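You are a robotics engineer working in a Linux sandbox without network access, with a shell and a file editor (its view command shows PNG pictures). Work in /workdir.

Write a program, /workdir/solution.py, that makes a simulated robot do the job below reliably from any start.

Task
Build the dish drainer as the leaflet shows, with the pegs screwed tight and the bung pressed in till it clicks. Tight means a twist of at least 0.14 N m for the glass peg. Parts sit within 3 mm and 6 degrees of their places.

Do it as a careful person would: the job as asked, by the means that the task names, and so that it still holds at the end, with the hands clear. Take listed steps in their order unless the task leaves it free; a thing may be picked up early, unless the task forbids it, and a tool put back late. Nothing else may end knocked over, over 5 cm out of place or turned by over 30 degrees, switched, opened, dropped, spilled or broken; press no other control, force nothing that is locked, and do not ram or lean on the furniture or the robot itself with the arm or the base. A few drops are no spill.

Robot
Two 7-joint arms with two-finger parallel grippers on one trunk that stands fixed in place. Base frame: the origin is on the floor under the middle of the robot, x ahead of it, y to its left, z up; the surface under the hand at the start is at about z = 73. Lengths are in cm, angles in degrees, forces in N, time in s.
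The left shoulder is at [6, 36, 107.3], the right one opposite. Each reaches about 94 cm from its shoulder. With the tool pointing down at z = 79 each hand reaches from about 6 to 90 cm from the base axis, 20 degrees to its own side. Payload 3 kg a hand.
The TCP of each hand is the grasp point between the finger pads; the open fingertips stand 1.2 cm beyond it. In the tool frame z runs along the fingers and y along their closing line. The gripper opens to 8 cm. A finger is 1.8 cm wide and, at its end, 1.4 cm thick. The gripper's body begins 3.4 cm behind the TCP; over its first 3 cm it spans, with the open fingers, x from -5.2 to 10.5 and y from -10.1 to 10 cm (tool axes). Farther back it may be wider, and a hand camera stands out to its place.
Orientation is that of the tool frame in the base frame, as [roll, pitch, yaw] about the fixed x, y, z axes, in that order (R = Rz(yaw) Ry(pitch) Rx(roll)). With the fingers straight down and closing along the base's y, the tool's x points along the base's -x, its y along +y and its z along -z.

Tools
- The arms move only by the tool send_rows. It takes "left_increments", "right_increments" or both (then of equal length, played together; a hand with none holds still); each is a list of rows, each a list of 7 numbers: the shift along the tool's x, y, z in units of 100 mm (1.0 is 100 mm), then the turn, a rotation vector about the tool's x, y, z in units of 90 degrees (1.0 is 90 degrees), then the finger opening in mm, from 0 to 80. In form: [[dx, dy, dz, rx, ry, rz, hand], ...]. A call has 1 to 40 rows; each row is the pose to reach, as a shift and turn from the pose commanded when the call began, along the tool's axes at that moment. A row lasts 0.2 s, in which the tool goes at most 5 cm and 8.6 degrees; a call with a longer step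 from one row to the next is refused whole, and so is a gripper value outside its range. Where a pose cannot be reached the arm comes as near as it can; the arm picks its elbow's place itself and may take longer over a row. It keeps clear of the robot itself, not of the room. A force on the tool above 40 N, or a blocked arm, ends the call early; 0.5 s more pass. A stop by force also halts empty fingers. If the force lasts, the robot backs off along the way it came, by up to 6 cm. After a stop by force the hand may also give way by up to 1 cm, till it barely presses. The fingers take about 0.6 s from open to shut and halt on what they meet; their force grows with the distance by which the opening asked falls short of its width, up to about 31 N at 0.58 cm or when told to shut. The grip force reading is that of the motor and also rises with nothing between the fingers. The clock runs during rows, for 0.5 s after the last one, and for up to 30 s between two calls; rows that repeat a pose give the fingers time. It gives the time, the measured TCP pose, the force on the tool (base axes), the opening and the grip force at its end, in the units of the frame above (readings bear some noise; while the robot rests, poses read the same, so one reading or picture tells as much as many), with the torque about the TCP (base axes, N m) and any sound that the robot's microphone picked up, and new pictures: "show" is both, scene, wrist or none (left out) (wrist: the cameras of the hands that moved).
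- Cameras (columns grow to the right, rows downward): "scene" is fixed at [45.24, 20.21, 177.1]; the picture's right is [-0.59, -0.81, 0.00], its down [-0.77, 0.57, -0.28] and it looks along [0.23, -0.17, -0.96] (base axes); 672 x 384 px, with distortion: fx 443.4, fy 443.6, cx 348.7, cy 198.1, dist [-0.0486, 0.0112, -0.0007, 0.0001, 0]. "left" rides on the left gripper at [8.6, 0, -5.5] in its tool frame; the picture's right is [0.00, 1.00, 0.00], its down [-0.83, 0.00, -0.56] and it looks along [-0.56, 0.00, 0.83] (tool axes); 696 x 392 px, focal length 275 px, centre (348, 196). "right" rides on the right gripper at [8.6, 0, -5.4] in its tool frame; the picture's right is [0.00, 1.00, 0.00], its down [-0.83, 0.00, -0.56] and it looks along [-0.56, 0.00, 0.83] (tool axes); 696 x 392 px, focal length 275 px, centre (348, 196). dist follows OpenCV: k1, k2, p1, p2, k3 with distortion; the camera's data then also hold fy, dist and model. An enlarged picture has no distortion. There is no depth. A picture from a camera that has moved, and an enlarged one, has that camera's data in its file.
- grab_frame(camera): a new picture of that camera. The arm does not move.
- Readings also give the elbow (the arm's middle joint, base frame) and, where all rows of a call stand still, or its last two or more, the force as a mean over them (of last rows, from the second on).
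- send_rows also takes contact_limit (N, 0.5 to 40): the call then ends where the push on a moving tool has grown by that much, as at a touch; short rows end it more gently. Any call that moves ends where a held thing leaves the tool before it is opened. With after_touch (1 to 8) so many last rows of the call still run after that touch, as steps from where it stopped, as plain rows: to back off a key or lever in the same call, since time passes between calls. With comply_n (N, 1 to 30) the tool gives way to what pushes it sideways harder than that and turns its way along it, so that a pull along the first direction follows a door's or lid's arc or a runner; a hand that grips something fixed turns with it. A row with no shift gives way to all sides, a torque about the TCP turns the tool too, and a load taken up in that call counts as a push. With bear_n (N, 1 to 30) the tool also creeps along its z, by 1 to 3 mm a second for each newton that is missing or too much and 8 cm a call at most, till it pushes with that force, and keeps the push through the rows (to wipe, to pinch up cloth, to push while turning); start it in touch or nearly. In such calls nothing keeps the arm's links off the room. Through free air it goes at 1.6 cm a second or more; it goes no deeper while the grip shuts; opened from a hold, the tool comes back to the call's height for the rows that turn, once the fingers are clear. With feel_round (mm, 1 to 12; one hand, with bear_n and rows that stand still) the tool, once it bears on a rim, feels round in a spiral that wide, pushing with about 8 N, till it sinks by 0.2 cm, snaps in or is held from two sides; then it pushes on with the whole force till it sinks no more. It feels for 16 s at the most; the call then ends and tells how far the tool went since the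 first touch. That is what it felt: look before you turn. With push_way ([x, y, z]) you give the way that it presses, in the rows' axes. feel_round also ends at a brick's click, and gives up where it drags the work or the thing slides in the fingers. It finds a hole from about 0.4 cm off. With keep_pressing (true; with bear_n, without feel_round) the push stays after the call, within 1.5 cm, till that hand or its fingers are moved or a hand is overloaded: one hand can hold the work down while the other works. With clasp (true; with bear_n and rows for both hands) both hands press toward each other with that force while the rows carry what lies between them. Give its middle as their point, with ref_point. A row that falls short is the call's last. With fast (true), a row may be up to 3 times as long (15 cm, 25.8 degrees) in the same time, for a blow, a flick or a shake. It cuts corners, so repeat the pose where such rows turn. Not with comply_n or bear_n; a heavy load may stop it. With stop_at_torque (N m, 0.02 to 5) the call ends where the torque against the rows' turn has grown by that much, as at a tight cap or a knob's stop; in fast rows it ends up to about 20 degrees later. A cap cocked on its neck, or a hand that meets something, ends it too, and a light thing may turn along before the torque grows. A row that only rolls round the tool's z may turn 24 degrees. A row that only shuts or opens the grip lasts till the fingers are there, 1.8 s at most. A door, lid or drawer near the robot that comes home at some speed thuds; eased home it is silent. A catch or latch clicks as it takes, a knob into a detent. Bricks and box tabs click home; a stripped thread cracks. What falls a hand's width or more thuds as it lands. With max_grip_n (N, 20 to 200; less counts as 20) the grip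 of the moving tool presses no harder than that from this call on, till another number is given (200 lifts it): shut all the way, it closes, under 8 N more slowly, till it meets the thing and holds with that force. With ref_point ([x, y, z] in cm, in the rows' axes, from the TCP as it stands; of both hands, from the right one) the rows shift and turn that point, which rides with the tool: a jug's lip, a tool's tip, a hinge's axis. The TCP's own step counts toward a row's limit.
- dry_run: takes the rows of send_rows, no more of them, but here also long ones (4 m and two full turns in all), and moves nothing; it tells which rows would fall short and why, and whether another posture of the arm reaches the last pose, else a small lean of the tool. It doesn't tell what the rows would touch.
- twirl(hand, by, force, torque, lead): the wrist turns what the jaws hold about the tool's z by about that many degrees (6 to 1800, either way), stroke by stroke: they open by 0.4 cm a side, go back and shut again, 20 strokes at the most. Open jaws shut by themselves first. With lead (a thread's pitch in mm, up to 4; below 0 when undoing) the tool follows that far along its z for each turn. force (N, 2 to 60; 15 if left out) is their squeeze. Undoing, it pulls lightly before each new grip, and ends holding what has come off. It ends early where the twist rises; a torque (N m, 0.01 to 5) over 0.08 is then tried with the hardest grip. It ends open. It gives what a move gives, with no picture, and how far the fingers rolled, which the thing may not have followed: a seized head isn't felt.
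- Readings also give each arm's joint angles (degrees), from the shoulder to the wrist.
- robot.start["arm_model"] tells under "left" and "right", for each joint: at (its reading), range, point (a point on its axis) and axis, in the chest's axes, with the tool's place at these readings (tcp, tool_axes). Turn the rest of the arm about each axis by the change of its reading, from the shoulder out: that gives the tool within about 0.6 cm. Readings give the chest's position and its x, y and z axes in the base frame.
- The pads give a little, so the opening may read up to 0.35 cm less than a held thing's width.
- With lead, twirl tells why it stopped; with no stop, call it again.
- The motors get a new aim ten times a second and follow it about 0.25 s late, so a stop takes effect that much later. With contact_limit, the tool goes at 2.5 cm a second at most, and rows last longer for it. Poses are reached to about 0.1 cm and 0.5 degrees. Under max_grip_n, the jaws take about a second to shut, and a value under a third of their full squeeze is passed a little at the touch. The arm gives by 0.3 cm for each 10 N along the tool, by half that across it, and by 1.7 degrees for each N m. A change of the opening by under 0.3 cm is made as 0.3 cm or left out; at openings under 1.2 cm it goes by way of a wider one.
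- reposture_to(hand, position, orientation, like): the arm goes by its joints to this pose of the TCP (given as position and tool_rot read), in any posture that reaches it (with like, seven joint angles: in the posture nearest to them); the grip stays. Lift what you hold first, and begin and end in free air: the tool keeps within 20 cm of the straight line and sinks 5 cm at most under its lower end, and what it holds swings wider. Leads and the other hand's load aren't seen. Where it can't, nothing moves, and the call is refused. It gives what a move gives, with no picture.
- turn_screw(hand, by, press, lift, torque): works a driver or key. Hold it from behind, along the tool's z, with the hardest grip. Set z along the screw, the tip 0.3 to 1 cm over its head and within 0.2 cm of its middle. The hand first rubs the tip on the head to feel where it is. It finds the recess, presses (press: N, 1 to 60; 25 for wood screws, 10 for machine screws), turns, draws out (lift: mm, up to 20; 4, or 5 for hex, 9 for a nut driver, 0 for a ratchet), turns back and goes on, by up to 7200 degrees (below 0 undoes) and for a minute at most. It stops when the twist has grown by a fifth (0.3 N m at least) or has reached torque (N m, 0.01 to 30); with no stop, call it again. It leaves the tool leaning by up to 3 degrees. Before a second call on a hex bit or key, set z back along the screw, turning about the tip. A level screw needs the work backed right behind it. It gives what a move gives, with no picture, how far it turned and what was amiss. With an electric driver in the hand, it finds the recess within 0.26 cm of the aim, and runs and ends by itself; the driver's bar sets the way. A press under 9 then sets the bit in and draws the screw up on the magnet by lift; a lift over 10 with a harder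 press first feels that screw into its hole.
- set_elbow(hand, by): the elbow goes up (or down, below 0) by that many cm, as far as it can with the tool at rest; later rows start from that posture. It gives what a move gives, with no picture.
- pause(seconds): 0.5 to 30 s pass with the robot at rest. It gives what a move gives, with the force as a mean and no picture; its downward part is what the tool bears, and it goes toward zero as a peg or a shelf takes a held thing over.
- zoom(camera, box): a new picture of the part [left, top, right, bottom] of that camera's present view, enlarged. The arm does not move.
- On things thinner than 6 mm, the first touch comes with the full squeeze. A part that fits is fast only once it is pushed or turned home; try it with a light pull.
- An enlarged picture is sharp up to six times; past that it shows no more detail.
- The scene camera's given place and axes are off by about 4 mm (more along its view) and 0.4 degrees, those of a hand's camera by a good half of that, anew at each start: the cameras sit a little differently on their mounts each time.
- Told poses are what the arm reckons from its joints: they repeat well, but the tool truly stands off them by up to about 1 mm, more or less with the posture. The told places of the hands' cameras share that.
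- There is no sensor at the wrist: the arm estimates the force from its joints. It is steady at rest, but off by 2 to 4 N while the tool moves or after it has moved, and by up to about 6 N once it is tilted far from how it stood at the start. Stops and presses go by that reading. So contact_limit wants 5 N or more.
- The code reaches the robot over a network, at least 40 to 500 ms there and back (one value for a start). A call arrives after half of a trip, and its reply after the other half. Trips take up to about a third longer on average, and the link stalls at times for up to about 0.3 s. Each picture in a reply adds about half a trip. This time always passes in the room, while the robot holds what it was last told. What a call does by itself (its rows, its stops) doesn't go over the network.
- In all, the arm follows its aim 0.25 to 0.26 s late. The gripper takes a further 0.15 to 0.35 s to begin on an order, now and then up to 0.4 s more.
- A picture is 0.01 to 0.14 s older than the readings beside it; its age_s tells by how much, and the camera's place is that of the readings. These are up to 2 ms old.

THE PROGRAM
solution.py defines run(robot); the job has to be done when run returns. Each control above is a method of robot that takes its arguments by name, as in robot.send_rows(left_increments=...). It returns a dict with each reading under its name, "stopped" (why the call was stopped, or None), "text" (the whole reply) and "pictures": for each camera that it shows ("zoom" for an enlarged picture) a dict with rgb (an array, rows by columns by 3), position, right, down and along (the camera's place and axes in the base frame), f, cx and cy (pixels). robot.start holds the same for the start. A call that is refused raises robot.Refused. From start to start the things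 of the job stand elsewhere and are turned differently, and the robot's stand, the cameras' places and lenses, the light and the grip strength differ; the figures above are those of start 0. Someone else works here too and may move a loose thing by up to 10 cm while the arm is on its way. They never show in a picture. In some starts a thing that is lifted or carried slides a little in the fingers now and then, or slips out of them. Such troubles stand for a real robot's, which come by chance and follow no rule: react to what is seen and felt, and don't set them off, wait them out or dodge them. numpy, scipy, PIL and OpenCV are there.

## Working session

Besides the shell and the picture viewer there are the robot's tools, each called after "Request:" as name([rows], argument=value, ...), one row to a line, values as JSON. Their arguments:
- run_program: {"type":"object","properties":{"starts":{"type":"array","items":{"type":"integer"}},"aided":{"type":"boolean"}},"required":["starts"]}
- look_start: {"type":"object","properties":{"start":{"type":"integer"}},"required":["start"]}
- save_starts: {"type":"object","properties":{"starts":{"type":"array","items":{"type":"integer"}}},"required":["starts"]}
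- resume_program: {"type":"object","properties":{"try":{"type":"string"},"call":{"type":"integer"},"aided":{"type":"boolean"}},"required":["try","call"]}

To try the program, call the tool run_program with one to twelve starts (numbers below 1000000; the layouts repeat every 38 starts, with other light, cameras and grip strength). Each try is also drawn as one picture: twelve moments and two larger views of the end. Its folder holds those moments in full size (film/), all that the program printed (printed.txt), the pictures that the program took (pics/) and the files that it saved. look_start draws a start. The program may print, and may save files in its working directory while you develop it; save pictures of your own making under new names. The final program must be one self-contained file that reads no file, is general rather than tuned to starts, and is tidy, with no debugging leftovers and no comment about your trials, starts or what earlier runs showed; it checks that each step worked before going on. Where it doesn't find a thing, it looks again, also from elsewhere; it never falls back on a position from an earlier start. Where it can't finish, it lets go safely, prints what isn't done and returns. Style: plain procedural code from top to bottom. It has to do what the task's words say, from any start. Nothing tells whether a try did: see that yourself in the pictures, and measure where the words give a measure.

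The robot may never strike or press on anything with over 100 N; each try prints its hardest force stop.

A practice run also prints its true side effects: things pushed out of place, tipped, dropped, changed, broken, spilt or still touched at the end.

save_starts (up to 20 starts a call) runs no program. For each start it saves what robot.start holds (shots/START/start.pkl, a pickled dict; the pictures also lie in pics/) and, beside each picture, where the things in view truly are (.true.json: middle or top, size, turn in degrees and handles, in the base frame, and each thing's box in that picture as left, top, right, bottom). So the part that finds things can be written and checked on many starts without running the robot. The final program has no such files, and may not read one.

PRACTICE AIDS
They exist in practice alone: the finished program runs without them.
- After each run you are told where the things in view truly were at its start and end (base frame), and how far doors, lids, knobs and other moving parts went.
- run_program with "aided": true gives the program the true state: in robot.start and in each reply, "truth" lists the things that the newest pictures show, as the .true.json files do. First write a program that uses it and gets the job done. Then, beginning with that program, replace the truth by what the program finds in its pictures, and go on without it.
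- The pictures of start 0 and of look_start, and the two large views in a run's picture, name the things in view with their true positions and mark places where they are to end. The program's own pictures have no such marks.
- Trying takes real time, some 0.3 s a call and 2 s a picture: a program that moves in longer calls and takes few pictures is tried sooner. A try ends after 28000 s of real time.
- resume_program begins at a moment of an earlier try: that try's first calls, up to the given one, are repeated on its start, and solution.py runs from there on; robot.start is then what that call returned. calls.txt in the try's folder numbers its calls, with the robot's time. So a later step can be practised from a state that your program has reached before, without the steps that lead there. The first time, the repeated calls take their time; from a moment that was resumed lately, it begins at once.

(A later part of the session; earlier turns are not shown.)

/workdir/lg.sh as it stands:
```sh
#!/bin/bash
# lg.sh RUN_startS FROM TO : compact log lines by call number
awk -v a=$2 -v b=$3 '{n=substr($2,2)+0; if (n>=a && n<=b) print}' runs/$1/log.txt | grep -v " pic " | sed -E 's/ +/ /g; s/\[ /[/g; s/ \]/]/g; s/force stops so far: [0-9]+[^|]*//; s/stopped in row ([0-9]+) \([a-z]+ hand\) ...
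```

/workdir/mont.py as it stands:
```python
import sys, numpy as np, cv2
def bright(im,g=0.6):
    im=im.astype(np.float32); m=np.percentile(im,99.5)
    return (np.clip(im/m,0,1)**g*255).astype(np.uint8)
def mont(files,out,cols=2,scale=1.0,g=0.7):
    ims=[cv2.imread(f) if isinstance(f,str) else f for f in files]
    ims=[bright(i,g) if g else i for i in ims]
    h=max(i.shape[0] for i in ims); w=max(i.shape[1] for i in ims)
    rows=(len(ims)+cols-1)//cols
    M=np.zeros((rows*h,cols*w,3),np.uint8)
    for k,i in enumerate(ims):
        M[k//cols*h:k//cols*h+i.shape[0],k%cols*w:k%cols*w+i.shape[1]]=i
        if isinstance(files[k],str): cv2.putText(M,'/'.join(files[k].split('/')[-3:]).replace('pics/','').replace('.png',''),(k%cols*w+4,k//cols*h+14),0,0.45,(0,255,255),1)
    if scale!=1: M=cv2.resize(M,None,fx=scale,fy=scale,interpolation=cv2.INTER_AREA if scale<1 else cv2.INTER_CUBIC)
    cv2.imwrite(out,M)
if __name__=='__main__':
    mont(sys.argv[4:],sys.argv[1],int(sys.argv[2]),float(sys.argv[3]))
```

```bash
cd /workdir && for s in 0 12 5 13; do echo "== $s"; grep -E "STEP|LOST|in place|insert|leg |Trace|Error|clear way" runs/011_start$s/log.txt | sed -E 's/ +/ /g; s/\[ /[/g; s/ \]/]/g' | cut -c1-130 | awk '{ $1=""; print}' | head -90; done 2>&1 | head -130
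```

```text
== 0
 #37 leg rail right 10.7 True [70.89 -22.55 75.83 0.01 -7.5 0. 0.08] [76.99 0.55 77.36 7.5 0.01 -0. 90.08]
 #50 insert rail short 2.87 of 2.9
 #52 insert rail short -0.02 of 2.9
 #54 insert pressed short -0.02 False
 #57 in place rail q0.97 [5.54 3.37 1.63 -0.15 -0.01 89.9] apart 0.15
 #57 STEP 0 rail True
 #57 leg rail right 7.8 True [83.05 -29.75 75.83 -0. 0. 0. 5.47] [65.86 5.44 77.44 0. 0. -0. 90.17]
 #68 insert rail short 2.86 of 2.9
 #70 insert rail short -0.03 of 2.9
 #72 insert pressed short -0.04 False
 #75 in place rail q0.97 [-5.47 3.47 1.59 -0.11 -0.18 -90.05] apart 0.07
 #75 STEP 1 rail True
 #75 leg peg right 4.0 True [66.77 -34.85 81.53 0. 0. -0. 0.58] [76.83 -7.72 85.57 0. 0. -0. 15.02]
 #86 insert peg short -0.22 of 0.5
 #88 insert pressed short -0.22 False
 #93 in place peg q0.84 [5.46 -6.8 3.5 0.07 0.03 14.69] apart 0.11
 #93 STEP 2 peg True
 #93 leg peg right 4.2 True [72.57 -34.84 81.37 -0.18 -0.19 0. -0.47] [65.88 12.75 85.56 0. 0. -0. 45.15]
 #103 insert peg short -0.17 of 0.5
 #105 insert pressed short -0.17 False
 #110 in place peg q0.83 [-5.54 13.74 3.5 -0.26 0.09 44.94] apart 0.12
 #110 STEP 5 peg True
 #110 leg hoop left 4.2 True [79.52 33.02 82.95 -0. -0. 0. 0.16] [71.53 -3.8 84.8 0. -0. 0. -0.26]
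 #121 insert hoop short 0.11 of 1.4
 #123 insert pressed short 0.10 False
 #126 in place hoop q0.82 [-0.1 -2.91 1.95 3.2 -7.47 179.79] apart 0.85
 #126 STEP 6 hoop True
 #126 leg hoop left 4.2 True [79.55 29.83 82.93 -0. 0. 0. 0.02] [71.65 8.91 84.67 0. -0. 0. -0.33]
 #138 insert hoop short 0.13 of 1.4
 #140 insert pressed short 0.13 False
 #143 in place hoop q0.91 [-0.07 9.97 1.99 1.63 -1.3 179.67] apart 0.33
 #143 STEP 10 hoop True
 #150 leg bung right 7.9 True [75.4 -39.08 76.04 7.69 0.42 -0. -87.36] [66.1 -12.77 76.66 -5.27 5.33 0. 44.68]
 #161 insert bung short 0.67 of 0.77
 #163 insert bung short 0.60 of 0.77
 #164 insert pressed short 0.24 False
 #167 in place bung q0.75 [-5.81 -12.21 1.13 -0.16 -0.18 44.49] apart 0.33
 #167 STEP 11 bung True
 #167 leg holder left 9.5 False [61.23 32.22 82.37 0. -0. 0. 60.94] [51.49 -1.4 81.37 -0. -0. 0. -0.]
 #180 leg holder right 4.7 True [51.49 -1.4 81.37 -0. -0. 0. -0.] [74.3 -12.81 83.19 0. -0. 0. -0.38]
 #193 insert holder short 1.29 of 0.95
 #195 insert holder short 0.91 of 0.95
 #197 insert holder short 0.88 of 0.95
 #199 insert holder short 0.87 of 0.95
 #204 insert holder short 0.89 of 0.95
 #206 insert holder short 0.87 of 0.95
 #208 insert holder short 0.83 of 0.95
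 #210 insert holder short 0.82 of 0.95
 #215 insert holder short 0.92 of 0.95
 #217 insert holder short 0.82 of 0.95
 #219 insert holder short 0.79 of 0.95
 #221 insert holder short 0.77 of 0.95
 #229 leg holder right 4.7 True [51.21 -1.46 81.37 0. 0. -0. -0.27] [74.28 -12.86 83.19 0. -0. 0. -0.45]
 #241 insert holder short 0.88 of 0.95
 #243 insert holder short 0.82 of 0.95
 #245 insert holder short 0.79 of 0.95
 #247 insert holder short 0.78 of 0.95
 #254 insert holder short 0.91 of 0.95
 #256 insert holder short 0.87 of 0.95
 #258 insert holder short 0.77 of 0.95
 #260 insert holder short 0.75 of 0.95
 #267 insert holder short 0.90 of 0.95
 #269 insert holder short 0.91 of 0.95
 #271 insert holder short 0.87 of 0.95
 #273 insert holder short 0.82 of 0.95
 #281 leg holder right 4.7 True [51.56 -1.4 81.37 -0. -0. 0. -1.31] [74.25 -12.84 83.19 0. -0. 0. -0.49]
 #294 insert holder short 0.88 of 0.95
 #296 insert holder short 0.90 of 0.95
 #298 insert holder short 0.87 of 0.95
 #300 insert holder short 0.81 of 0.95
 #307 insert holder short 0.87 of 0.95
 #309 insert holder short 0.82 of 0.95
 #311 insert holder short 0.82 of 0.95
 #313 insert holder short 0.79 of 0.95
 #318 insert holder short 0.90 of 0.95
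 #320 insert holder short 0.90 of 0.95
 #322 insert holder short 0.90 of 0.95
 #324 insert holder short 0.85 of 0.95
 #332 leg holder right 4.7 True [51.81 -1.44 81.37 0. 0. -0. -1.35] [74.2 -12.82 83.19 0. -0. 0. -0.52]
 #345 insert holder short 0.92 of 0.95
 #347 insert holder short 0.91 of 0.95
 #349 insert holder short 0.88 of 0.95
 #351 insert holder short 0.90 of 0.95
 #357 insert holder short 0.88 of 0.95
 #359 insert holder short 0.90 of 0.95
 #361 insert holder short 0.88 of 0.95
 #363 insert holder short 0.88 of 0.95
 #368 insert holder short 0.87 of 0.95
 #370 insert holder short 0.83 of 0.95
 #372 insert holder short 0.75 of 0.95
== 12
 #45 leg rail right 11.7 False [77.5 -12.72 75.79 -0. 0. 0. -0.15] [55.48 0.55 74.77 0. -0. 0. 90.]
 #58 leg rail left 6.5 True [55.48 0.55 74.77 -0. 0. 0. -90.] [77.78 12.05 77.4 -0. -0. 0. -89.85]
 #80 leg rail left 6.5 True [55.49 0.74 74.77 0. -0. 0. -90.07] [77.8 12.02 77.43 -0. -0. 0. -89.91]
 #103 leg rail left 6.5 True [55.59 0.91 74.77 -0. 0. 0. -90.06] [77.81 12.01 77.42 -0. -0. 0. -89.88]
 #126 leg rail left 6.5 True [55.62 1.06 74.77 0. -0. 0. -89.95] [77.8 12.03 77.42 -0. -0. 0. -89.93]
 #149 STEP 0 rail False
 #149 leg rail left 5.8 True [55.67 1.16 74.47 -0. 0. 0. -90.14] [66.81 12.02 77.09 -0. -0. 0. -89.93]
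 #163 insert rail short 2.02 of 2.9
 #165 insert rail short 0.04 of 2.9
 #167 insert pressed short 0.04 False
 #170 in place rail q0.94 [-5.48 3.58 1.63 0.42 0.05 -89.87] apart 0.13
 #170 STEP 1 rail True
 #170 clear way peg [65.96 -24.95 78.29] True
 #184 clear way peg [77.51 -24.97 78.29] True
 #196 clear way peg [83.25 -24.96 78.29] True
 #208 STEP 2 peg False
 #208 leg peg left 4.1 True [56.49 8.55 80.47 -0. -0. 0. -30.] [66.98 22.32 85.44 -0. -0. 0. -14.75]
 #219 insert peg short -0.12 of 0.5
 #221 insert pressed short -0.12 False
 #226 in place peg q0.75 [-5.45 14.1 3.44 0.3 0.08 -15.26] apart 0.34
 #226 STEP 5 peg True
 #226 leg hoop left 5.1 True [84.51 30.12 82.95 -0.01 -7.5 0. -0.07] [72.31 5.57 84.71 0.1 -7.5 0. 0.74]
 #237 insert hoop short 0.01 of 1.4
 #239 insert pressed short -0.14 False
 #242 in place hoop q0.92 [-0.19 -2.94 1.66 -5.05 -0.07 -179.92] apart 0.89
 #242 STEP 6 hoop True
 #242 leg hoop left 5.0 True [84.52 42.95 82.97 0.02 -7.5 0. 0.16] [72.01 18.53 84.69 0.1 -7.5 0. 0.74]
 #252 insert hoop short 0.93 of 1.4
 #254 insert hoop short -0.82 of 1.4
 #256 insert pressed short -0.82 False
 #259 in place hoop q0.75 [-0.69 9.84 1.7 -0.1 3.9 0.22] apart 1.14
 #259 STEP 10 hoop True
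 #266 leg bung right 13.4 True [90.53 -29.05 76.03 -7.22 -21.82 0. -18.9] [66.9 -3.7 76.72 15.88 15.94 -0. 135.12]
 #277 insert bung short 0.68 of 0.77
 #279 insert bung short 0.69 of 0.77
 #281 insert pressed short 0.67 False
 #283 insert bung short 0.70 of 0.77
 #285 insert pressed short 0.64 False
```

View /workdir/runs/011_start0/film.png

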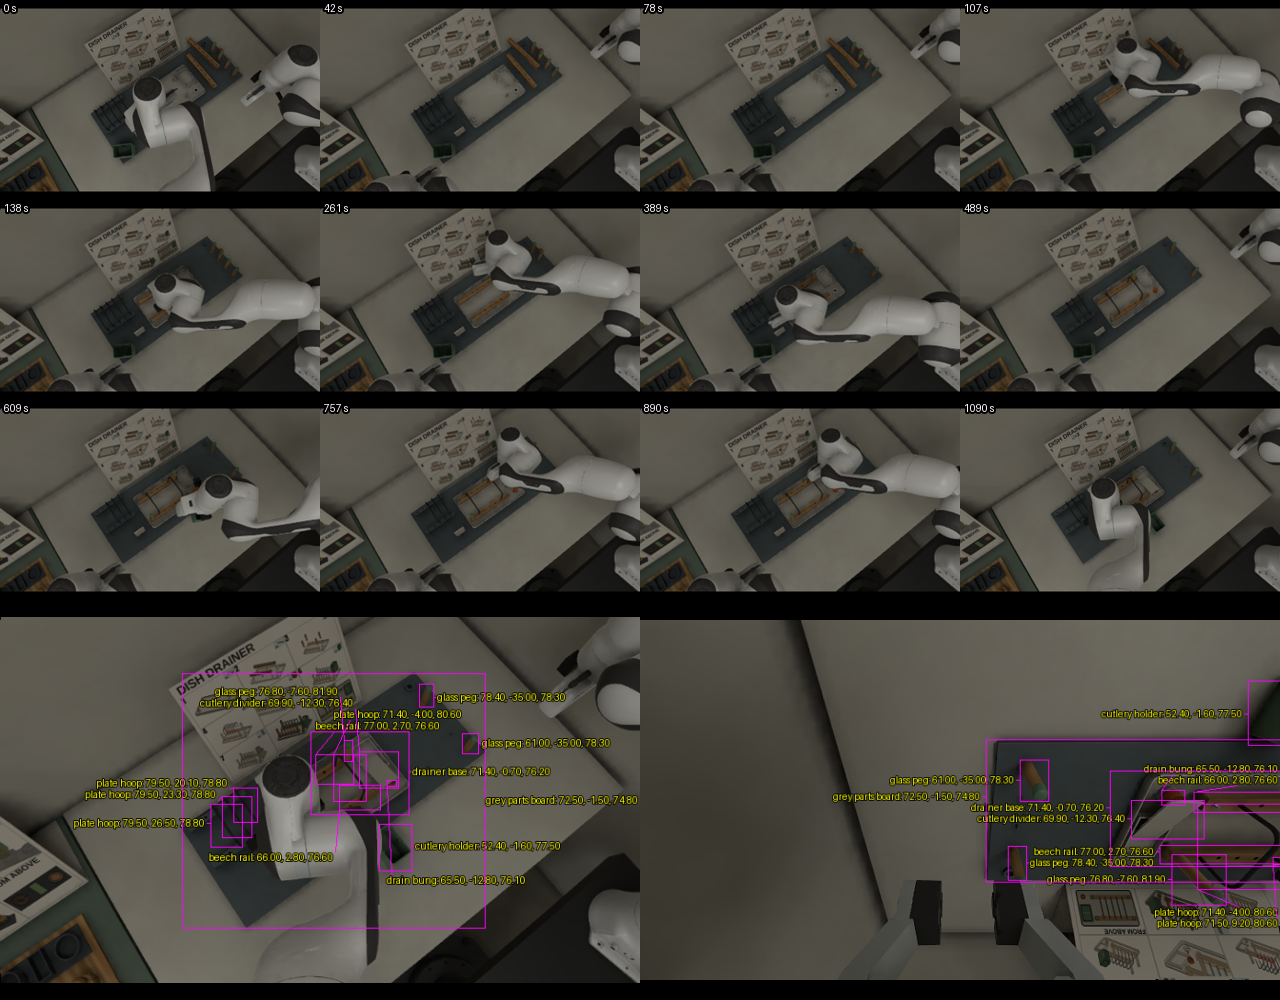

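```bash
cd /workdir && ./lg.sh 011_start0 156 200 260; echo; ./lg.sh 011_start0 445 460 330
```

```text
462.6 #156 r 1 [75.36 -39.21 75.81] y-86 t7 e [-0.01 0 -0.02] [0 0.1 0.5] F [-0.5 -0.4 0.6] w 2.21 
464.0 #157 r 4 [75.35 -39.18 78.82] y-86 t7 e [-0.01 0.03 0.01] [0 0 0] F [0.7 1. -0.6] w 2.21 
469.6 #158 r 24 [66.26 -12.69 78.89] y45 t7 e [0.13 0.05 0.03] [0.3 -0.3 -0.2] F [0.6 -0.1 -0.9] w 2.28 
469.6 #159 in hand bung q0.98 [-0.07 0 -0.01 0.27 -0.08 0.01]
469.6 #159 base q0.94 [-0.04 0.11 0.03 0 0 0.05] [0.07 0.52 -0.01 0 0 -0.35]
471.0 #160 r 2 [66.03 -12.72 77.7] y45 t8 e [-0.03 -0.04 0.01] [0 0.2 -0.2] F [0.7 -0.1 -0.6] w 2.3 
473.1 #161 r 10 [66.14 -12.73 77.29] y45 t8 e [0.11 -0.01 1.06] [0 0 0] F [1.3 -0.5 0.7] w 2.3 contact=7 TOUCH 8
473.1 #161 insert bung short 0.67 of 0.77
479.7 #162 r 30 [66.08 -12.6 77.19] y45 t8 e [-0.02 0.11 -0.1] [-0.1 -0.2 0.3] F [1.7 1.3 5.9] w 2.3 bear_n=6 
480.4 #163 r 1 [66.07 -12.6 77.22] y45 t8 e [-0.01 0 -0.13] [0 0 0] F [3.3 1.9 2.4] w 2.3 
480.4 #163 insert bung short 0.60 of 0.77
481.7 #164 r 3 [66.06 -12.64 76.86] y45 t8 e [-0.01 -0.04 -0.36] [-0.1 0.1 -0] F [2.4 0.8 1.7] w 2.3 bear_n=28 stopped in row 3 (right hand): the force on the tool passed its limit at 40 N (the readings are from after the stop); the commanded pose is now the m
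481.7 #164 insert pressed short 0.24 False
482.8 #165 r 1 [66.05 -12.65 76.85] y45 t8 e [-0.01 -0.01 -0.01] [0 0 0] F [2.3 0.6 0.5] w 3.59 
484.4 #166 r 5 [66.35 -12.37 84.78] y45 t8 e [0.01 0.01 -0.04] [0 0 -0] F [1.5 1.8 -1.] w 3.59 
484.4 #167 base q0.95 [-0.01 0.05 0.03 0 0 -0.11] [0.06 0.57 0.02 0 0 -0.46]
484.4 #167 in place bung q0.75 [-5.81 -12.21 1.13 -0.16 -0.18 44.49] apart 0.33
484.4 #167 STEP 11 bung True
484.4 #167 CHECKPOINT s11 call 167
484.4 #167 leg holder left 9.5 False [61.23 32.22 82.37 0 0 0 60.94] [51.49 -1.4 81.37 0 0 0 -0]
489.2 #168 r 7 [53.01 -44.36 103.03] y0 t0 e [0.01 0.02 0.06] [0.2 -0.3 0.1] F [1.5 1.5 -0.7] w 3.59 fast=True 
490.8 #169 l 5 [61.22 32.28 90.39] y61 t0 e [-0.01 0.06 0.02] [0.2 -0.1 -0] F [-0.1 -0.6 0.3] w 7.18 fast=True 
490.8 #170 take holder left q0.61 [-0.18 -0.01 0.05 -0.34 1.44 0.32] [61.31 32.38 74.02]
492.1 #171 l 2 [61.24 32.05 85.56] y61 t1 e [0.01 -0.05 0.14] [-0.2 0.1 0] F [0.5 -1. 0.2] w 7.18 
494.1 #172 l 7 [61.31 32.15 82.33] y61 t1 e [0.06 -0.02 -0.09] [-0.2 0.1 0] F [0 -2.1 0.8] w 7.18 contact=8 
495.2 #173 l 1 [61.33 32.18 82.36] y61 t2 e [0.02 0.03 0.03] [0.4 -0.1 0.1] F [0 -1.8 4.1] w 5.59 
496.6 #174 l 4 [61.28 32.15 85.29] y61 t2 e [-0.05 -0.03 -0.07] [0 -0.1 -0] F [0.6 -0.9 -2.4] w 5.59 
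499.8 #175 l 13 [51.43 -1.38 83.37] y0 t0 e [-0.07 0.02 0.09] [-0.2 0.1 0.1] F [0.2 -1.8 0.2] w 5.59 
499.8 #176 in hand holder q0.68 [-0.19 0.03 0.26 0.14 0.12 -0.07]
500.8 #177 l 1 [51.3 -1.39 82.11] y-0 t0 e [-0.01 0.04 -0.04] [0.1 -0.1 -0.3] F [1.4 -1.3 0.9] w 5.59 
502.4 #178 l 5 [51.37 -1.44 81.46] y0 t0 e [0.06 -0.01 0.06] [0.1 -0.1 0.2] F [0.4 -0.9 0.6] w 5.59 contact=6 
503.3 #179 l 1 [51.36 -1.43 81.47] y0 t0 e [-0.01 0.01 0.01] [0 0 0] F [0.4 -0.8 1.3] w 7.18 
504.9 #180 l 5 [51.36 -1.44 89.35] y0 t0 e [0 0 -0.12] [0 0.1 0] F [0.9 -1.2 0.6] w 7.18 
504.9 #180 leg holder right 4.7 True [51.49 -1.4 81.37 0 0 0 -0] [74.3 -12.81 83.19 0 0 0 -0.38]
507.5 #181 l 8 [53.04 41.55 102.99] y0 t0 e [0.04 -0.07 0.02] [0.1 0 0.1] F [0.3 -1.8 0.6] w 7.18 fast=True 
509.9 #182 r 8 [51.53 -1.41 89.36] y-0 t0 e [0.04 -0.01 -0.01] [-0.1 0.1 -0.2] F [0.5 0.7 -0.5] w 7.2 fast=True 
509.9 #183 take holder right q0.76 [0.28 0.06 0 0 0 -0.27] [51.21 -1.46 72.97]
511.2 #184 r 2 [51.27 -1.54 84.3] y-0 t0 e [0.06 -0.08 -0.07] [-0.1 0.2 0.1] F [1.8 0.9 0.1] w 7.2 
513.0 #185 r 6 [51.24 -1.39 81.37] y-0 t0 e [0.03 0.07 0] [0.3 -0.1 0.1] F [1.8 -0.2 0.4] w 7.2 contact=8 
514.7 #186 r 1 [51.23 -1.38 81.38] y-0 t0 e [-0.01 0.01 0.01] [0 0 0] F [2. -0.3 0.3] w 5.59 
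516.1 #187 r 4 [51.19 -1.38 84.39] y-0 t0 e [-0.04 0 0.01] [0 0 0] F [1.9 -1.2 -1.5] w 5.59 
519.7 #188 r 15 [74.32 -12.85 85.67] y-1 t0 e [-0.01 -0.04 0.03] [-0.2 -0.1 -0.1] F [0.7 0.7 -0.4] w 5.59 
519.7 #189 in hand holder q0.62 [-0.09 0 -0.19 0.43 -4. 0.12]
519.7 #189 base q0.95 [0.01 -0.06 0 0 0 -0.04] [0.07 0.51 0.02 0 0 -0.5]
520.9 #190 r 2 [74.35 -12.84 84.45] y-0 t4 e [0.12 0.02 0.19] [0.3 0 -0.1] F [2.6 0.1 2.2] w 5.59 
521.7 #191 r 1 [74.25 -12.82 84.45] y-0 t3 e [0.02 0.04 0.19] [0.2 -0.5 -0.1] F [2. 0.3 4.9] w 5.59 
522.5 #192 r 1 [74.23 -12.85 84.42] y-0 t4 e [0 0.01 0.16] [0.1 -0.3 0.3] F [1.8 0.3 8.] w 5.59 
523.9 #193 r 12 [74.22 -12.89 84.3] y0 t4 e [-0.01 -0.04 1.53] [-0.3 0.3 0.1] F [1.6 0.2 -1.4] w 5.59 contact=7 TOUCH 4
523.9 #193 insert holder short 1.29 of 0.95
530.5 #194 r 30 [74.27 -12.87 83.92] y-0 t5 e [0.05 0 -0.38] [0 0.6 -0.4] F [3.5 0.8 5.] w 5.59 bear_n=6 
531.3 #195 r 1 [74.26 -12.88 83.92] y-0 t5 e [-0.01 -0.01 -0.12] [0.1 0.1 -0] F [2.9 1.4 3.9] w 5.59 
531.3 #195 insert holder short 0.91 of 0.95
537.9 #196 r 30 [74.24 -12.85 83.9] y-0 t5 e [0 0.02 -0.02] [-0.1 0.2 0.1] F [1.8 1.3 4.7] w 5.59 bear_n=6 
538.7 #197 r 1 [74.24 -12.86 83.89] y-0 t5 e [0 -0.01 -0.12] [0 0 -0] F [1.8 1.2 4.8] w 5.59 
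538.7 #197 insert holder short 0.88 of 0.95
545.3 #198 r 30 [74.2 -12.89 83.86] y0 t5 e [-0.03 -0.03 -0.03] [-0.1 0.1 0.2] F [0.8 0.1 5.7] w 5.59 bear_n=6 
546.1 #199 r 1 [74.19 -12.9 83.88] y-0 t5 e [-0.01 -0.01 -0.13] [0.1 -0.2 -0.1] F [0.3 1.6 2.3] w 5.59 
546.1 #199 insert holder short 0.87 of 0.95
547.0 #200 r 2 [74.13 -12.91 85.17] y-0 t4 e [-0.1 -0.05 -0.29] [-0.1 -0.3 0.2] F [1.2 1.1 -2.1] w 5.59 

1060.2 #445 l 4 [66.09 13.35 93.2] y-90 t0 e [0.07 0.04 0.01] [0 0 -0] F [0.6 -1.7 0.8] w 3.15 
1060.2 #446 base q0.84 [0 -0.07 -0.02 0 0 -0.19] [-0.13 0.6 0.05 0 0 -0.7]
1062.4 #447 l 7 [65.92 13.01 89.1] y-1 t0 e [-0.09 -0.07 -0.02] [-0.3 0 -0.4] F [0.3 -2.7 1.3] w 3.15 fast=True 
1064.5 #448 l 8 [66.01 13.14 85.11] y-1 t0 e [0 0.06 -0.01] [0.4 0.2 0] F [0.2 -0.8 2.1] w 3.15 contact=7 
1072.6 #449 l 0 [65.97 13.17 85.16] y-90 t0 e [0 0 0] [0 0 0] F [1.5 -1.4 1.3] w 2.85 twirl 0.5 fingers rolled: 90.0 | strokes: 2
1074.0 #450 l 1 [65.96 13.17 85.15] y-90 t0 e [-0.01 0 -0.01] [0 0 0] F [1.5 -1.4 1.3] w 3.15 
1075.4 #451 l 4 [66.01 13.19 93.16] y-90 t0 e [0.05 0.04 0.01] [0 0 0] F [1.3 -1.2 -0.3] w 3.15 
1075.4 #452 base q0.98 [0.02 0.21 -0.03 0 0 -0.04] [-0.11 0.81 0.02 0 0 -0.74]
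1077.6 #453 l 7 [66.05 13.28 89.04] y-1 t0 e [0.01 -0.02 -0.05] [-0.2 0.3 0.1] F [1.8 -1.6 0.9] w 3.15 fast=True 
1079.8 #454 l 8 [66.08 13.25 85.14] y-1 t0 e [0.04 -0.05 0.05] [0.2 0 0.1] F [1.9 -2. 1.3] w 3.15 contact=7 
1087.6 #455 l 0 [66.03 13.32 85.15] y-91 t0 e [0 0 0] [0 0 0] F [1.4 -1.8 0.3] w 2.88 twirl 0.8 fingers rolled: 90.0 | strokes: 2
1088.8 #456 l 1 [66.03 13.32 85.15] y-91 t0 e [0 0 0] [0 0 0] F [1.5 -1.8 0.2] w 3.17 
1090.2 #457 l 4 [66.02 13.36 93.15] y-91 t0 e [0.01 0.04 0] [0 0 0] F [1.6 -1.9 -0.5] w 3.17 
1090.2 #458 base q0.99 [-0.01 0.01 -0.02 0 0 -0.01] [-0.11 0.83 0.01 0 0 -0.75]
```

```bash
cd /workdir && ./lg.sh 011_start12 36 46 220; ./lg.sh 011_start12 64 80 220
```

```text
70.4 #36 l 7 [75.21 23.74 99.96] y80 t0 e [-0.08 0.03 -0.12] [0 0.3 -0] F [-0.2 -0.3 0.5] w 8.0 fast=True 
70.4 #37 find hoop 1.17 [84.57 36.55 78.68] [0 0 1.] yaw 0.1
70.4 #37 find hoop 1.13 [84.56 33.33 78.67] [0 0 1.] yaw -0.1
70.4 #37 find hoop 1.12 [84.55 30.12 78.68] [0 0 1.] yaw -0.1
70.4 #37 find hoop 1.05 [84.56 42.95 78.7] [0 0 1.] yaw 0.2
70.4 #37 find hoop 1.00 [84.56 39.75 78.69] [0 0 1.] yaw 0.0
70.4 #37 find holder 1.71 [71.28 42.29 78.37] [0 0 1.] yaw -17.6
70.4 #37 find divider 1.02 [69.11 31.35 79.03] [0.04 -0.01 1.] yaw 90.5
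70.4 #37 CHECKPOINT ready call 37
91.2 #38 l 7 [69.14 8.55 80.27] y-0 t0 e [0.05 0.02 0] [0.2 -0.2 0.1] F [0 -0.3 0] w 4.99 fast=True 
94.0 #39 l 9 [69.15 8.52 76.32] y0 t0 e [0.06 -0.01 0.05] [-0.1 0.2 0.2] F [-0.7 -0.3 0.8] w 4.99 contact=7 
97.6 #40 l 13 [64.14 8.55 76.31] y0 t0 e [-0.01 0.04 -0.03] [-0.1 -0.1 0] F [3. 0 -1.3] w 4.99 contact=20 
98.7 #41 l 1 [64.57 8.53 76.24] y0 t0 e [-0.07 -0.02 -0.07] [0.1 0.1 -0] F [-0.8 0.7 -0.4] w 4.99 
100.3 #42 l 4 [64.59 8.59 84.32] y0 t0 e [0.01 0.05 0.08] [0 0 -0] F [0.3 0.1 -1.7] w 4.99 
102.0 #43 l 0 [64.61 8.55 84.34] y-0 t0 e [0 0 0] [0 0 0] F [-0.1 -0.4 0.2] w 4.99 set_elbow left hand out of reach, approached as far as the arm can: row 1
103.7 #44 l 4 [57. 8.56 96.47] y0 t8 e [-0.02 0.06 -0.07] [0.1 -0.3 0.1] F [-0.6 0.3 -1.7] w 4.99 fast=True 
103.7 #45 find base q1.00 [72.29 8.53 74. 0 0 0.15]
103.7 #45 leg rail right 11.7 False [77.5 -12.72 75.79 0 0 0 -0.15] [55.48 0.55 74.77 0 0 0 90]
109.3 #46 l 8 [53.25 51.42 102.95] y-1 t0 e [0.25 -0.1 -0.02] [-0.1 0 -0.5] F [-1.6 -0.1 -0.2] w 4.99 fast=True 
143.9 #64 l 7 [55.44 0.73 74.68] y-90 t0 e [-0.05 -0.01 -0.09] [0.1 0.1 0.2] F [-0.8 -0.2 -1.] w 3.6 contact=8 
145.2 #65 l 1 [55.44 0.72 74.73] y-90 t0 e [0 -0.01 0.05] [0 0 0] F [-0.6 0.1 -0.9] w 2.18 
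146.9 #66 l 4 [55.41 0.74 77.67] y-90 t0 e [-0.03 0.02 -0.06] [0 0 -0] F [0.1 0.1 -1.5] w 2.18 
150.0 #67 l 11 [77.74 12.06 81.78] y-90 t0 e [-0.04 0.03 0.07] [0 0 -0.1] F [-0.7 1. -1.3] w 2.18 
150.0 #68 in hand rail q0.90 [-0.09 0 0.03 0.02 0.05 0.07]
150.0 #68 base q0.53 [0.16 0.03 0 0 0 -0.05] [-4.04 0.03 0.03 0 0 0.17]
154.2 #69 l 13 [57.11 8.5 96.58] y0 t8 e [0 -0.01 0.01] [-0.2 0 0.2] F [-0.6 1.1 -2.1] w 2.18 
154.2 #70 find base q0.74 [72.29 8.52 74.02 0 0 0.13]
158.9 #71 l 13 [77.85 12.08 81.75] y-90 t0 e [0.07 -0.03 -0.02] [0.3 -0.2 0] F [-0.1 0.7 -1.5] w 2.18 
158.9 #72 in hand rail q0.91 [0 0 0 0 0.03 -0.01]
158.9 #72 base q0.53 [0.13 0.15 -0.02 0 0 -0] [-4.07 0.15 0.04 0 0 0.19]
163.6 #73 l 15 [57.14 8.57 96.65] y0 t8 e [0.03 0.07 0.06] [-0.3 0.4 0.1] F [0.3 0.5 -1.9] w 2.18 
163.6 #74 find base q0.76 [72.31 8.52 74.03 0 0 0.09]
168.2 #75 l 13 [55.5 0.63 76.71] y90 t0 e [0.01 -0.03 -0.01] [0.1 -0.3 0] F [-0.1 0.2 -2.3] w 2.18 
168.2 #76 in hand rail q0.88 [0 0 0 0.05 0.01 -0]
170.0 #77 l 1 [55.54 0.63 75.37] y90 t0 e [0.05 -0.03 0.05] [0.1 0 0] F [-0.4 -0.5 -1.] w 2.18 
172.2 #78 l 6 [55.57 0.72 74.76] y90 t0 e [0.08 0.06 0.19] [0 -0.1 0] F [-2.3 0.1 4.7] w 2.18 contact=6 
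174.1 #79 l 1 [55.57 0.71 74.76] y90 t0 e [0 -0.01 0] [0 0.1 -0] F [-0.6 -0.2 -0.9] w 3.58 
176.0 #80 l 4 [55.49 0.74 82.51] y90 t0 e [-0.09 0.03 -0.25] [0 0 0] F [0 0.5 -0.8] w 3.58 
176.0 #80 leg rail left 6.5 True [55.49 0.74 74.77 0 0 0 -90.07] [77.8 12.02 77.43 0 0 0 -89.91]
```

```bash
cd /workdir && python3 mont.py /tmp/m.png 2 1.0 runs/011_start12/d0068.jpg runs/011_start0/d0189.jpg runs/011_start0/d0167.jpg runs/011_start0/d0126.jpg; ./lg.sh 011_start0 438 444 400;  ./lg.sh 011_start0 86 93 400; grep -h "twirl 0" runs/011_start{12,5,13}/log.txt | sed -E 's/ +/ /g; s/ q \[[^]]*\]//' | cut -c1-330; cat t17.py
```

```text
1041.7 #438 r 5 [74.06 -13.24 92.21] y89 t13 e [-0.06 -0.04 -0.31] [0 0 0] F [1.6 0 -1.2] w 2.05 
1041.7 #439 base q1.00 [-0.03 0 0.02 0 0 0.05] [-0.13 0.67 0.07 0 0 -0.51]
1041.7 #439 in place divider q0.49 [3.17 -11.71 1.17 0.23 -2.82 91.97] apart 0.51
1041.7 #439 STEP 13 divider True
1041.7 #439 CHECKPOINT s13 call 439
1043.9 #440 r 7 [52.96 -44.32 103.05] y-0 t0 e [-0.04 0.06 0.08] [-0.1 0.1 -0.2] F [0.9 0.6 -1.] w 2.05 fast=True 
1045.6 #441 l 6 [65.9 13.13 89.18] y-1 t0 e [-0.07 0 0.04] [0 -0.3 -0.1] F [2. -1.2 -0.5] w 3.24 fast=True 
1048.0 #442 l 9 [66.01 13.18 85.14] y-1 t0 e [0.04 0.05 -0] [0.1 -0.2 -0.1] F [0.8 -2.1 2.2] w 3.24 contact=7 
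1057.3 #443 l 0 [66.02 13.31 85.19] y-90 t0 e [0 0 0] [0 0 0] F [1.4 -1.7 0.6] w 2.85 twirl 0.35 fingers rolled: 90.0 | strokes: 2
1058.8 #444 l 1 [66.02 13.32 85.19] y-90 t0 e [0 0.01 0] [0 0 0] F [1.5 -1.6 0.6] w 3.15 
152.2 #86 r 9 [76.87 -7.86 85.45] y15 t0 e [0.01 -0.05 0.13] [0 0 -0] F [-0.5 -0.5 0.7] w 1.77 contact=7 TOUCH 9
152.2 #86 insert peg short -0.22 of 0.5
153.4 #87 r 3 [76.91 -7.84 85.45] y15 t0 e [0.04 0.02 0] [0 0 0] F [-2.8 -1.3 5.1] w 1.77 bear_n=5 
154.2 #88 r 1 [76.91 -7.84 85.45] y15 t0 e [0 0 -0.12] [0 0 -0] F [-2.3 -1. 3.6] w 1.77 
154.2 #88 insert pressed short -0.22 False
214.8 #89 r 0 [76.97 -7.84 85.22] y-95 t1 e [0 0 0] [0 0 0] F [1.5 -0.3 0.1] w 2.88 twirl fingers rolled: 1010.0 | strokes: 7
261.1 #90 r 0 [76.91 -7.83 85.08] y-23 t1 e [0 0 0] [0 0 0] F [1.2 0.8 -2.2] w 2.83 twirl fingers rolled: 457.0 | strokes: 5 | stopped: the twist at the wrist rose to the torque asked for
262.4 #91 r 1 [76.91 -7.83 85.08] y-23 t1 e [0 0 0] [0 0 0] F [1.2 0.8 -2.1] w 3.24 
264.0 #92 r 4 [76.91 -7.86 93.03] y-23 t1 e [-0.02 -0.01 -0.05] [0 0 -0] F [0.7 0.7 -0.3] w 3.24 
264.0 #93 base q1.00 [0.08 -0.01 -0.01 0 0 0.15] [-0.07 0.34 0.09 0 0 0.08]
264.0 #93 in place peg q0.84 [5.46 -6.8 3.5 0.07 0.03 14.69] apart 0.11
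264.0 #93 STEP 2 peg True
264.0 #93 CHECKPOINT s2 call 93
264.0 #93 leg peg right 4.2 True [72.57 -34.84 81.37 -0.18 -0.19 0 -0.47] [65.88 12.75 85.56 0 0 0 45.15]
1635.5 #642 l 0 [67.06 22.61 85.22] y-89 t0 e [0. 0. 0.] [0. 0. 0.] F [-1.7 0.4 -0.1] T [-0.17 -0.11 -0.05] w 2.86 twirl 0.35 fingers rolled: 90.0 | strokes: 2
1652.9 #648 l 0 [67.28 22.88 85.11] y-90 t0 e [0. 0. 0.] [0. 0. 0.] F [-1.3 -0.7 0. ] T [ 0.05 -0.05 0. ] w 2.88 twirl 0.5 fingers rolled: 90.0 | strokes: 2
1670.4 #654 l 0 [67.29 22.61 85.12] y-90 t0 e [0. 0. 0.] [0. 0. 0.] F [-0.9 0.5 -0.2] T [-0.04 0.16 -0.08] w 2.88 twirl 0.8 fingers rolled: 90.0 | strokes: 2
1016.1 #415 l 0 [61.36 6.38 85.28] y-90 t0 e [0. 0. 0.] [0. 0. 0.] F [-1.6 2. 1.5] T [-0.35 -0.16 0.14] w 2.86 twirl 0.35 fingers rolled: 90.0 | strokes: 2
1032.5 #422 l 0 [61.28 7.11 85.31] y-90 t0 e [0. 0. 0.] [0. 0. 0.] F [-0.8 2.1 0.2] T [-0.53 -0.14 -0.05] w 2.86 twirl 0.5 fingers rolled: 90.0 | strokes: 2
1048.2 #429 l 0 [61.2 7.39 85.27] y-90 t0 e [0. 0. 0.] [0. 0. 0.] F [-1.9 1. 1.9] T [-0.29 -0.33 -0.01] w 2.86 twirl 0.8 fingers rolled: 90.0 | strokes: 2
1129.3 #476 l 0 [60.84 18.21 85.18] y-91 t0 e [0. 0. 0.] [0. 0. 0.] F [-0.5 -0.7 1.5] T [ 0.2 -0.38 -0.09] w 2.87 twirl 0.35 fingers rolled: 90.0 | strokes: 2
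1144.2 #482 l 0 [60.83 17.75 85.07] y-91 t0 e [0. 0. 0.] [0. 0. 0.] F [-0.2 -1.3 1.4] T [0.21 0.06 0.06] w 2.87 twirl 0.5 fingers rolled: 90.0 | strokes: 2
1159.9 #488 l 0 [60.82 17.87 85.06] y-91 t0 e [0. 0. 0.] [0. 0. 0.] F [-0.5 -1.3 1. ] T [ 0.27 -0.4 -0.05] w 2.87 twirl 0.8 fingers rolled: 90.0 | strokes: 2
from t10 import *
def views(run,s,cp='ready'):
    """tag -> view, for a run made with the dev build"""
    r=R(); r.start=pickle.load(open(f'shots/{s}/start.pkl','rb')); wake(r)
    S.update(pickle.load(open(f'runs/{run}_start{s}/cp_{cp}.pkl','rb'))); S['logfile']='-'; S.setdefault('board',S['base'])
    f=sorted(glob.glob(f'runs/{run}_start{s}/pics/*zoom.png')); L=[l.split() for l in open(f'runs/{run}_start{s}/log.txt') if ' pic ' in l]
    D={int(l[4][1:]):(l[3],x,float(l[-1])) for l,x in zip(L,f)}
    return lambda n: make_view(D[n][0],geo.load(D[n][1]),D[n][2])
if __name__=='__main__':
    ims=[]
    for run,s,n in (('009',0,87),('010',7,355)):
        v=views(run,s)(n); im=np.clip(v['rgb']*1.2,0,255).astype(np.uint8)[170:392,270:430,::-1]; k=4
        im=cv2.resize(im,None,fx=k,fy=k,interpolation=cv2.INTER_CUBIC)
        T=v['tool']@inv(facing((0,0,7.5)))
        for r,z in ((.9,0),(.9,7.22),(.93,8.28),(.79,8.6)):
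            for p in project(v,carry(T,circle(r,z,40))): cv2.circle(im,tuple(np.round((p-(270,170)+.5)*k-.5).astype(int)),1,(255,0,255),-1)
        ims.append(im)
    cv2.imwrite('v/a.png',np.hstack(ims))
```

View /tmp/m.png

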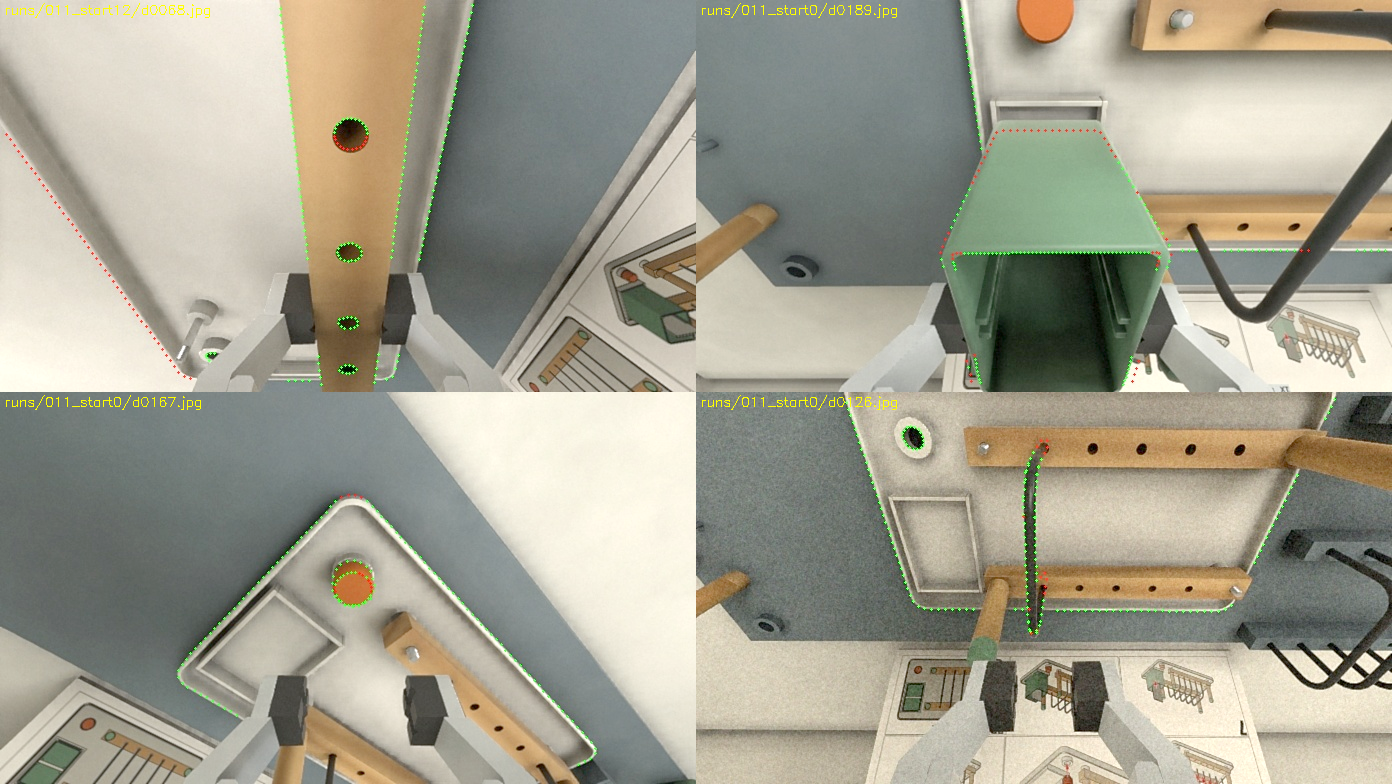

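```bash
cd /workdir && for s in 5 13 12; do echo == $s; grep -E "bung|bear_n=28|click" runs/011_start$s/log.txt | sed -E 's/ +/ /g; s/\[ /[/g; s/ \]/]/g; s/ q \[[^]]*\]//; s/ T \[[^]]*\]//; s/the force on the tool passed its limit at 40 N[^|]*/40N/' | cut -c1-220 | head -24; done
```

```text
== 5
20.1 #20 find bung 1.52 [83.74 -40. 73.97] [-0.02 0.02 1.] yaw -35.0
466.1 #165 find bung 2.18 [83.53 -39.99 74.15] [0.14 -0. 0.99] yaw 63.0
466.1 #165 leg bung right 11.0 True [83.49 -39.88 75.38 -6.56 -5.36 0. 153.26] [61.31 -18.96 77.23 -10.68 10.54 0. 45.37]
482.0 #167 take bung right q0.71 [0.06 -0.28 0.28 -7.31 -3.29 2.48] [83.69 -40.06 73.29]
493.4 #174 in hand bung q0.94 [-0.15 -0.01 0.01 0.09 -7.95 -0.01]
496.0 #176 insert bung short 0.81 of 0.77
503.4 #178 insert bung short 0.57 of 0.77
504.5 #179 r 3 [61.49 -18.94 77.21] y45 t23 e [0.01 -0.01 -0.63] [-0.1 0.1 -0.] F [-3.8 -2.1 19.6] w 2.29 bear_n=28 heard: snap
507.8 #183 in place bung q0.78 [-5.83 -12.23 1.09 -0.35 -0.76 44.18] apart 0.30
507.8 #183 STEP 11 bung True
== 13
19.1 #21 find bung 1.52 [81.51 -38.18 73.77] [-0. 0. -1.] yaw -89.9
507.4 #184 find bung 1.67 [81.48 -38.27 73.91] [-0. -0. -1.] yaw -65.1
507.4 #184 leg bung right 46.4 False [81.24 -37.99 74.49 -17.26 -14.44 0. -50.08] [45.49 -4.04 74.71 -52.5 0. 0. 90.]
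530.8 #186 take bung right q0.85 [0.16 0.02 0. 0. -0. -17.58] [81.53 -38.42 75.01]
543.2 #193 in hand bung q0.80 [-0.25 0.02 0.18 0.17 2.17 -0.03]
554.8 #203 find bung 2.03 [45.28 -3.87 74.01] [0.07 -1. 0.] yaw -176.0
554.8 #203 leg bung left 19.6 False [45.36 -4.92 74.59 52.36 3.77 -0. -86.07] [39.04 11.34 74.97 9.71 36.22 -0. -195.]
574.7 #206 take bung left q0.95 [-0. 0.21 -0.08 0.69 0. 0.] [45.41 -2.67 74.01]
586.0 #213 in hand bung q0.90 [0.01 -0. -0.15 -0.07 0.78 0.02]
598.5 #224 find bung 1.95 [38.67 11.46 73.91] [-0. 0. 1.] yaw 62.7
598.5 #224 leg bung right 5.1 True [38.67 11.46 74.51 -0. -0. 0. 62.73] [60.26 -8.15 76.47 0. -0. 0. 44.22]
608.1 #227 take bung right q0.86 [-0.03 0.14 -0. 0. -0. -12.42] [38.54 11.5 72.81]
617.4 #234 in hand bung q0.94 [-0.1 -0.01 0.15 -0.17 0.13 0.]
620.6 #236 insert bung short 0.34 of 0.77
628.0 #238 insert bung short 0.27 of 0.77
629.1 #239 r 3 [60.08 -8.17 76.83] y44 t1 e [0.01 0.01 -0.1] [0.1 0.1 0.] F [-9.5 -4.7 28.1] w 2.29 bear_n=28 
632.6 #243 in place bung q0.77 [-5.72 -12.16 1.08 -1.04 -2.35 45.23] apart 0.29
632.6 #243 STEP 11 bung True
== 12
26.0 #20 find bung 1.76 [90.74 -29.06 75.09] [0. 0. 1.] yaw -64.7
648.5 #266 find bung 1.95 [90.76 -29.12 75.18] [-0.01 -0. 1.] yaw -78.9
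648.5 #266 leg bung right 13.4 True [90.53 -29.05 76.03 -7.22 -21.82 0. -18.9] [66.9 -3.7 76.72 15.88 15.94 -0. 135.12]
671.3 #268 take bung right q0.84 [0.1 0.12 -0.11 -0.53 0.04 -0.92] [90.91 -29.19 73.97]
685.2 #274 in hand bung q0.80 [-0.62 -0.02 0.48 0.55 7.93 -0.05]
690.7 #277 insert bung short 0.68 of 0.77
698.8 #279 insert bung short 0.69 of 0.77
700.3 #280 r 3 [67.47 -4.26 77.39] y135 t30 e [0.14 0.02 -0.05] [0.1 -0.2 -0.] F [-6.5 -2.1 24.9] w 2.27 bear_n=28 
709.5 #283 insert bung short 0.70 of 0.77
711.0 #284 r 3 [67.38 -4.28 77.36] y135 t30 e [0.15 0.03 -0.09] [0.1 -0.1 -0.] F [-8. 0.5 25.6] w 2.27 bear_n=28 
720.2 #287 insert bung short 0.68 of 0.77
721.8 #288 r 3 [67.38 -4.3 77.37] y135 t30 e [0.18 0.07 -0.06] [0. -0.3 -0.2] F [-7.8 -2.8 27.9] w 2.26 bear_n=28 
727.7 #293 in hand bung q0.75 [-0.07 -0.01 0.06 0.27 -0.2 -0.02]
742.7 #299 in hand bung q0.75 [0.01 -0. 0.01 0.21 -0. -0.02]
754.6 #304 in hand bung q0.80 [0.76 0.02 -0.58 -0.45 -5.87 0.02]
770.4 #315 find bung 1.76 [84.57 -27.82 75.2] [0.04 -0.01 -1.] yaw -21.9
810.9 #327 leg bung right 56.3 False [84.33 -27.66 76.13 -27.75 -38.05 0. 142.81] [57.07 -8.05 74.84 21.21 21.21 -0. 135.]
826.8 #329 take bung right q0.84 [-0.04 0.09 0.06 3.38 -0.92 0.81] [84.46 -27.88 76.24]
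838.2 #335 in hand bung q0.47 [1.32 -0.01 -1.01 -0.05 -2.56 -0.]
858.1 #348 find bung 2.13 [55.62 -6.67 74.17] [-0.73 0.68 0.] yaw -133.1
858.1 #348 leg bung right 17.8 True [55.05 -6.14 74.53 -36.06 -38.16 0. 137.05] [67.2 -3.77 76.73 26.44 26.59 -0. 135.15]
874.5 #350 take bung right q1.00 [0. 0.09 0.13 -0.49 0. -0.] [56.27 -7.39 74.17]
888.0 #357 in hand bung q0.85 [0.01 0.01 0.19 0.03 1.28 -0.02]
901.4 #362 in hand bung q0.89 [-0.05 0. 0.06 -0.01 1.42 0.]
```

```bash
cd /workdir && ./lg.sh 011_start12 267 276 200; python3 - <<'E'
import cv2,numpy as np
ims=[]
for f in ('12/d0268','12/d0274','12/d0304','12/d0335','5/d0174','13/d0234'):
    im=cv2.imread('runs/011_start%s.jpg'%f)
    c=im[200:392,230:470] if f!='12/d0268' else im[100:292,230:470]
    ims.append(cv2.resize(c,None,fx=2,fy=2,interpolation=cv2.INTER_CUBIC))
cv2.imwrite('/tmp/m.png',np.vstack([np.hstack(ims[:3]),np.hstack(ims[3:])]))
E
```

```text
671.3 #267 r 6 [89.43 -28.77 83.8] y-19 t23 e [0.01 -0.09 0] [-0.1 -0.1 0.3] F [1.7 1.5 -0.2] w 3.65 fast=True 
671.3 #268 take bung right q0.84 [0.1 0.12 -0.11 -0.53 0.04 -0.92] [90.91 -29.19 73.97]
673.4 #269 r 2 [89.6 -28.79 78.73] y-20 t22 e [-0.01 -0.06 0.04] [-0.1 0.1 -0.3] F [0 0.1 -0.1] w 3.65 
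675.9 #270 r 7 [90.63 -29.11 75.83] y-20 t23 e [-0.06 0 -0.09] [0 -0.2 0.3] F [2.1 0.2 0.1] w 3.65 contact=8 
677.3 #271 r 1 [90.63 -29.09 75.84] y-20 t23 e [0 0.02 0.01] [0 -0.1 -0] F [2.1 0.2 0.1] w 2.16 
679.1 #272 r 4 [90.66 -29.04 78.85] y-20 t23 e [0.03 0.05 0.01] [0 0.1 0] F [1.7 0.7 -1.3] w 2.16 
685.2 #273 r 26 [67.04 -3.7 79.01] y135 t23 e [0.1 0.04 0.11] [0.1 0.1 -0.3] F [-0.6 0.5 2.2] w 2.22 
685.2 #274 in hand bung q0.80 [-0.62 -0.02 0.48 0.55 7.93 -0.05]
685.2 #274 base q0.66 [-0.08 -0.07 0.03 0 0 -0.33] [-4.06 0.08 0.03 0 0 -0.15]
687.4 #275 r 2 [67.25 -4.4 77.9] y135 t31 e [-0.08 -0.06 0.08] [0.4 0.1 -0.1] F [-2.2 0.7 3.1] w 2.27 
688.5 #276 r 1 [67.39 -4.32 77.79] y135 t31 e [0.06 0.02 -0.03] [-0.3 0.1 0.5] F [1.4 1.5 2.3] w 2.27 
```

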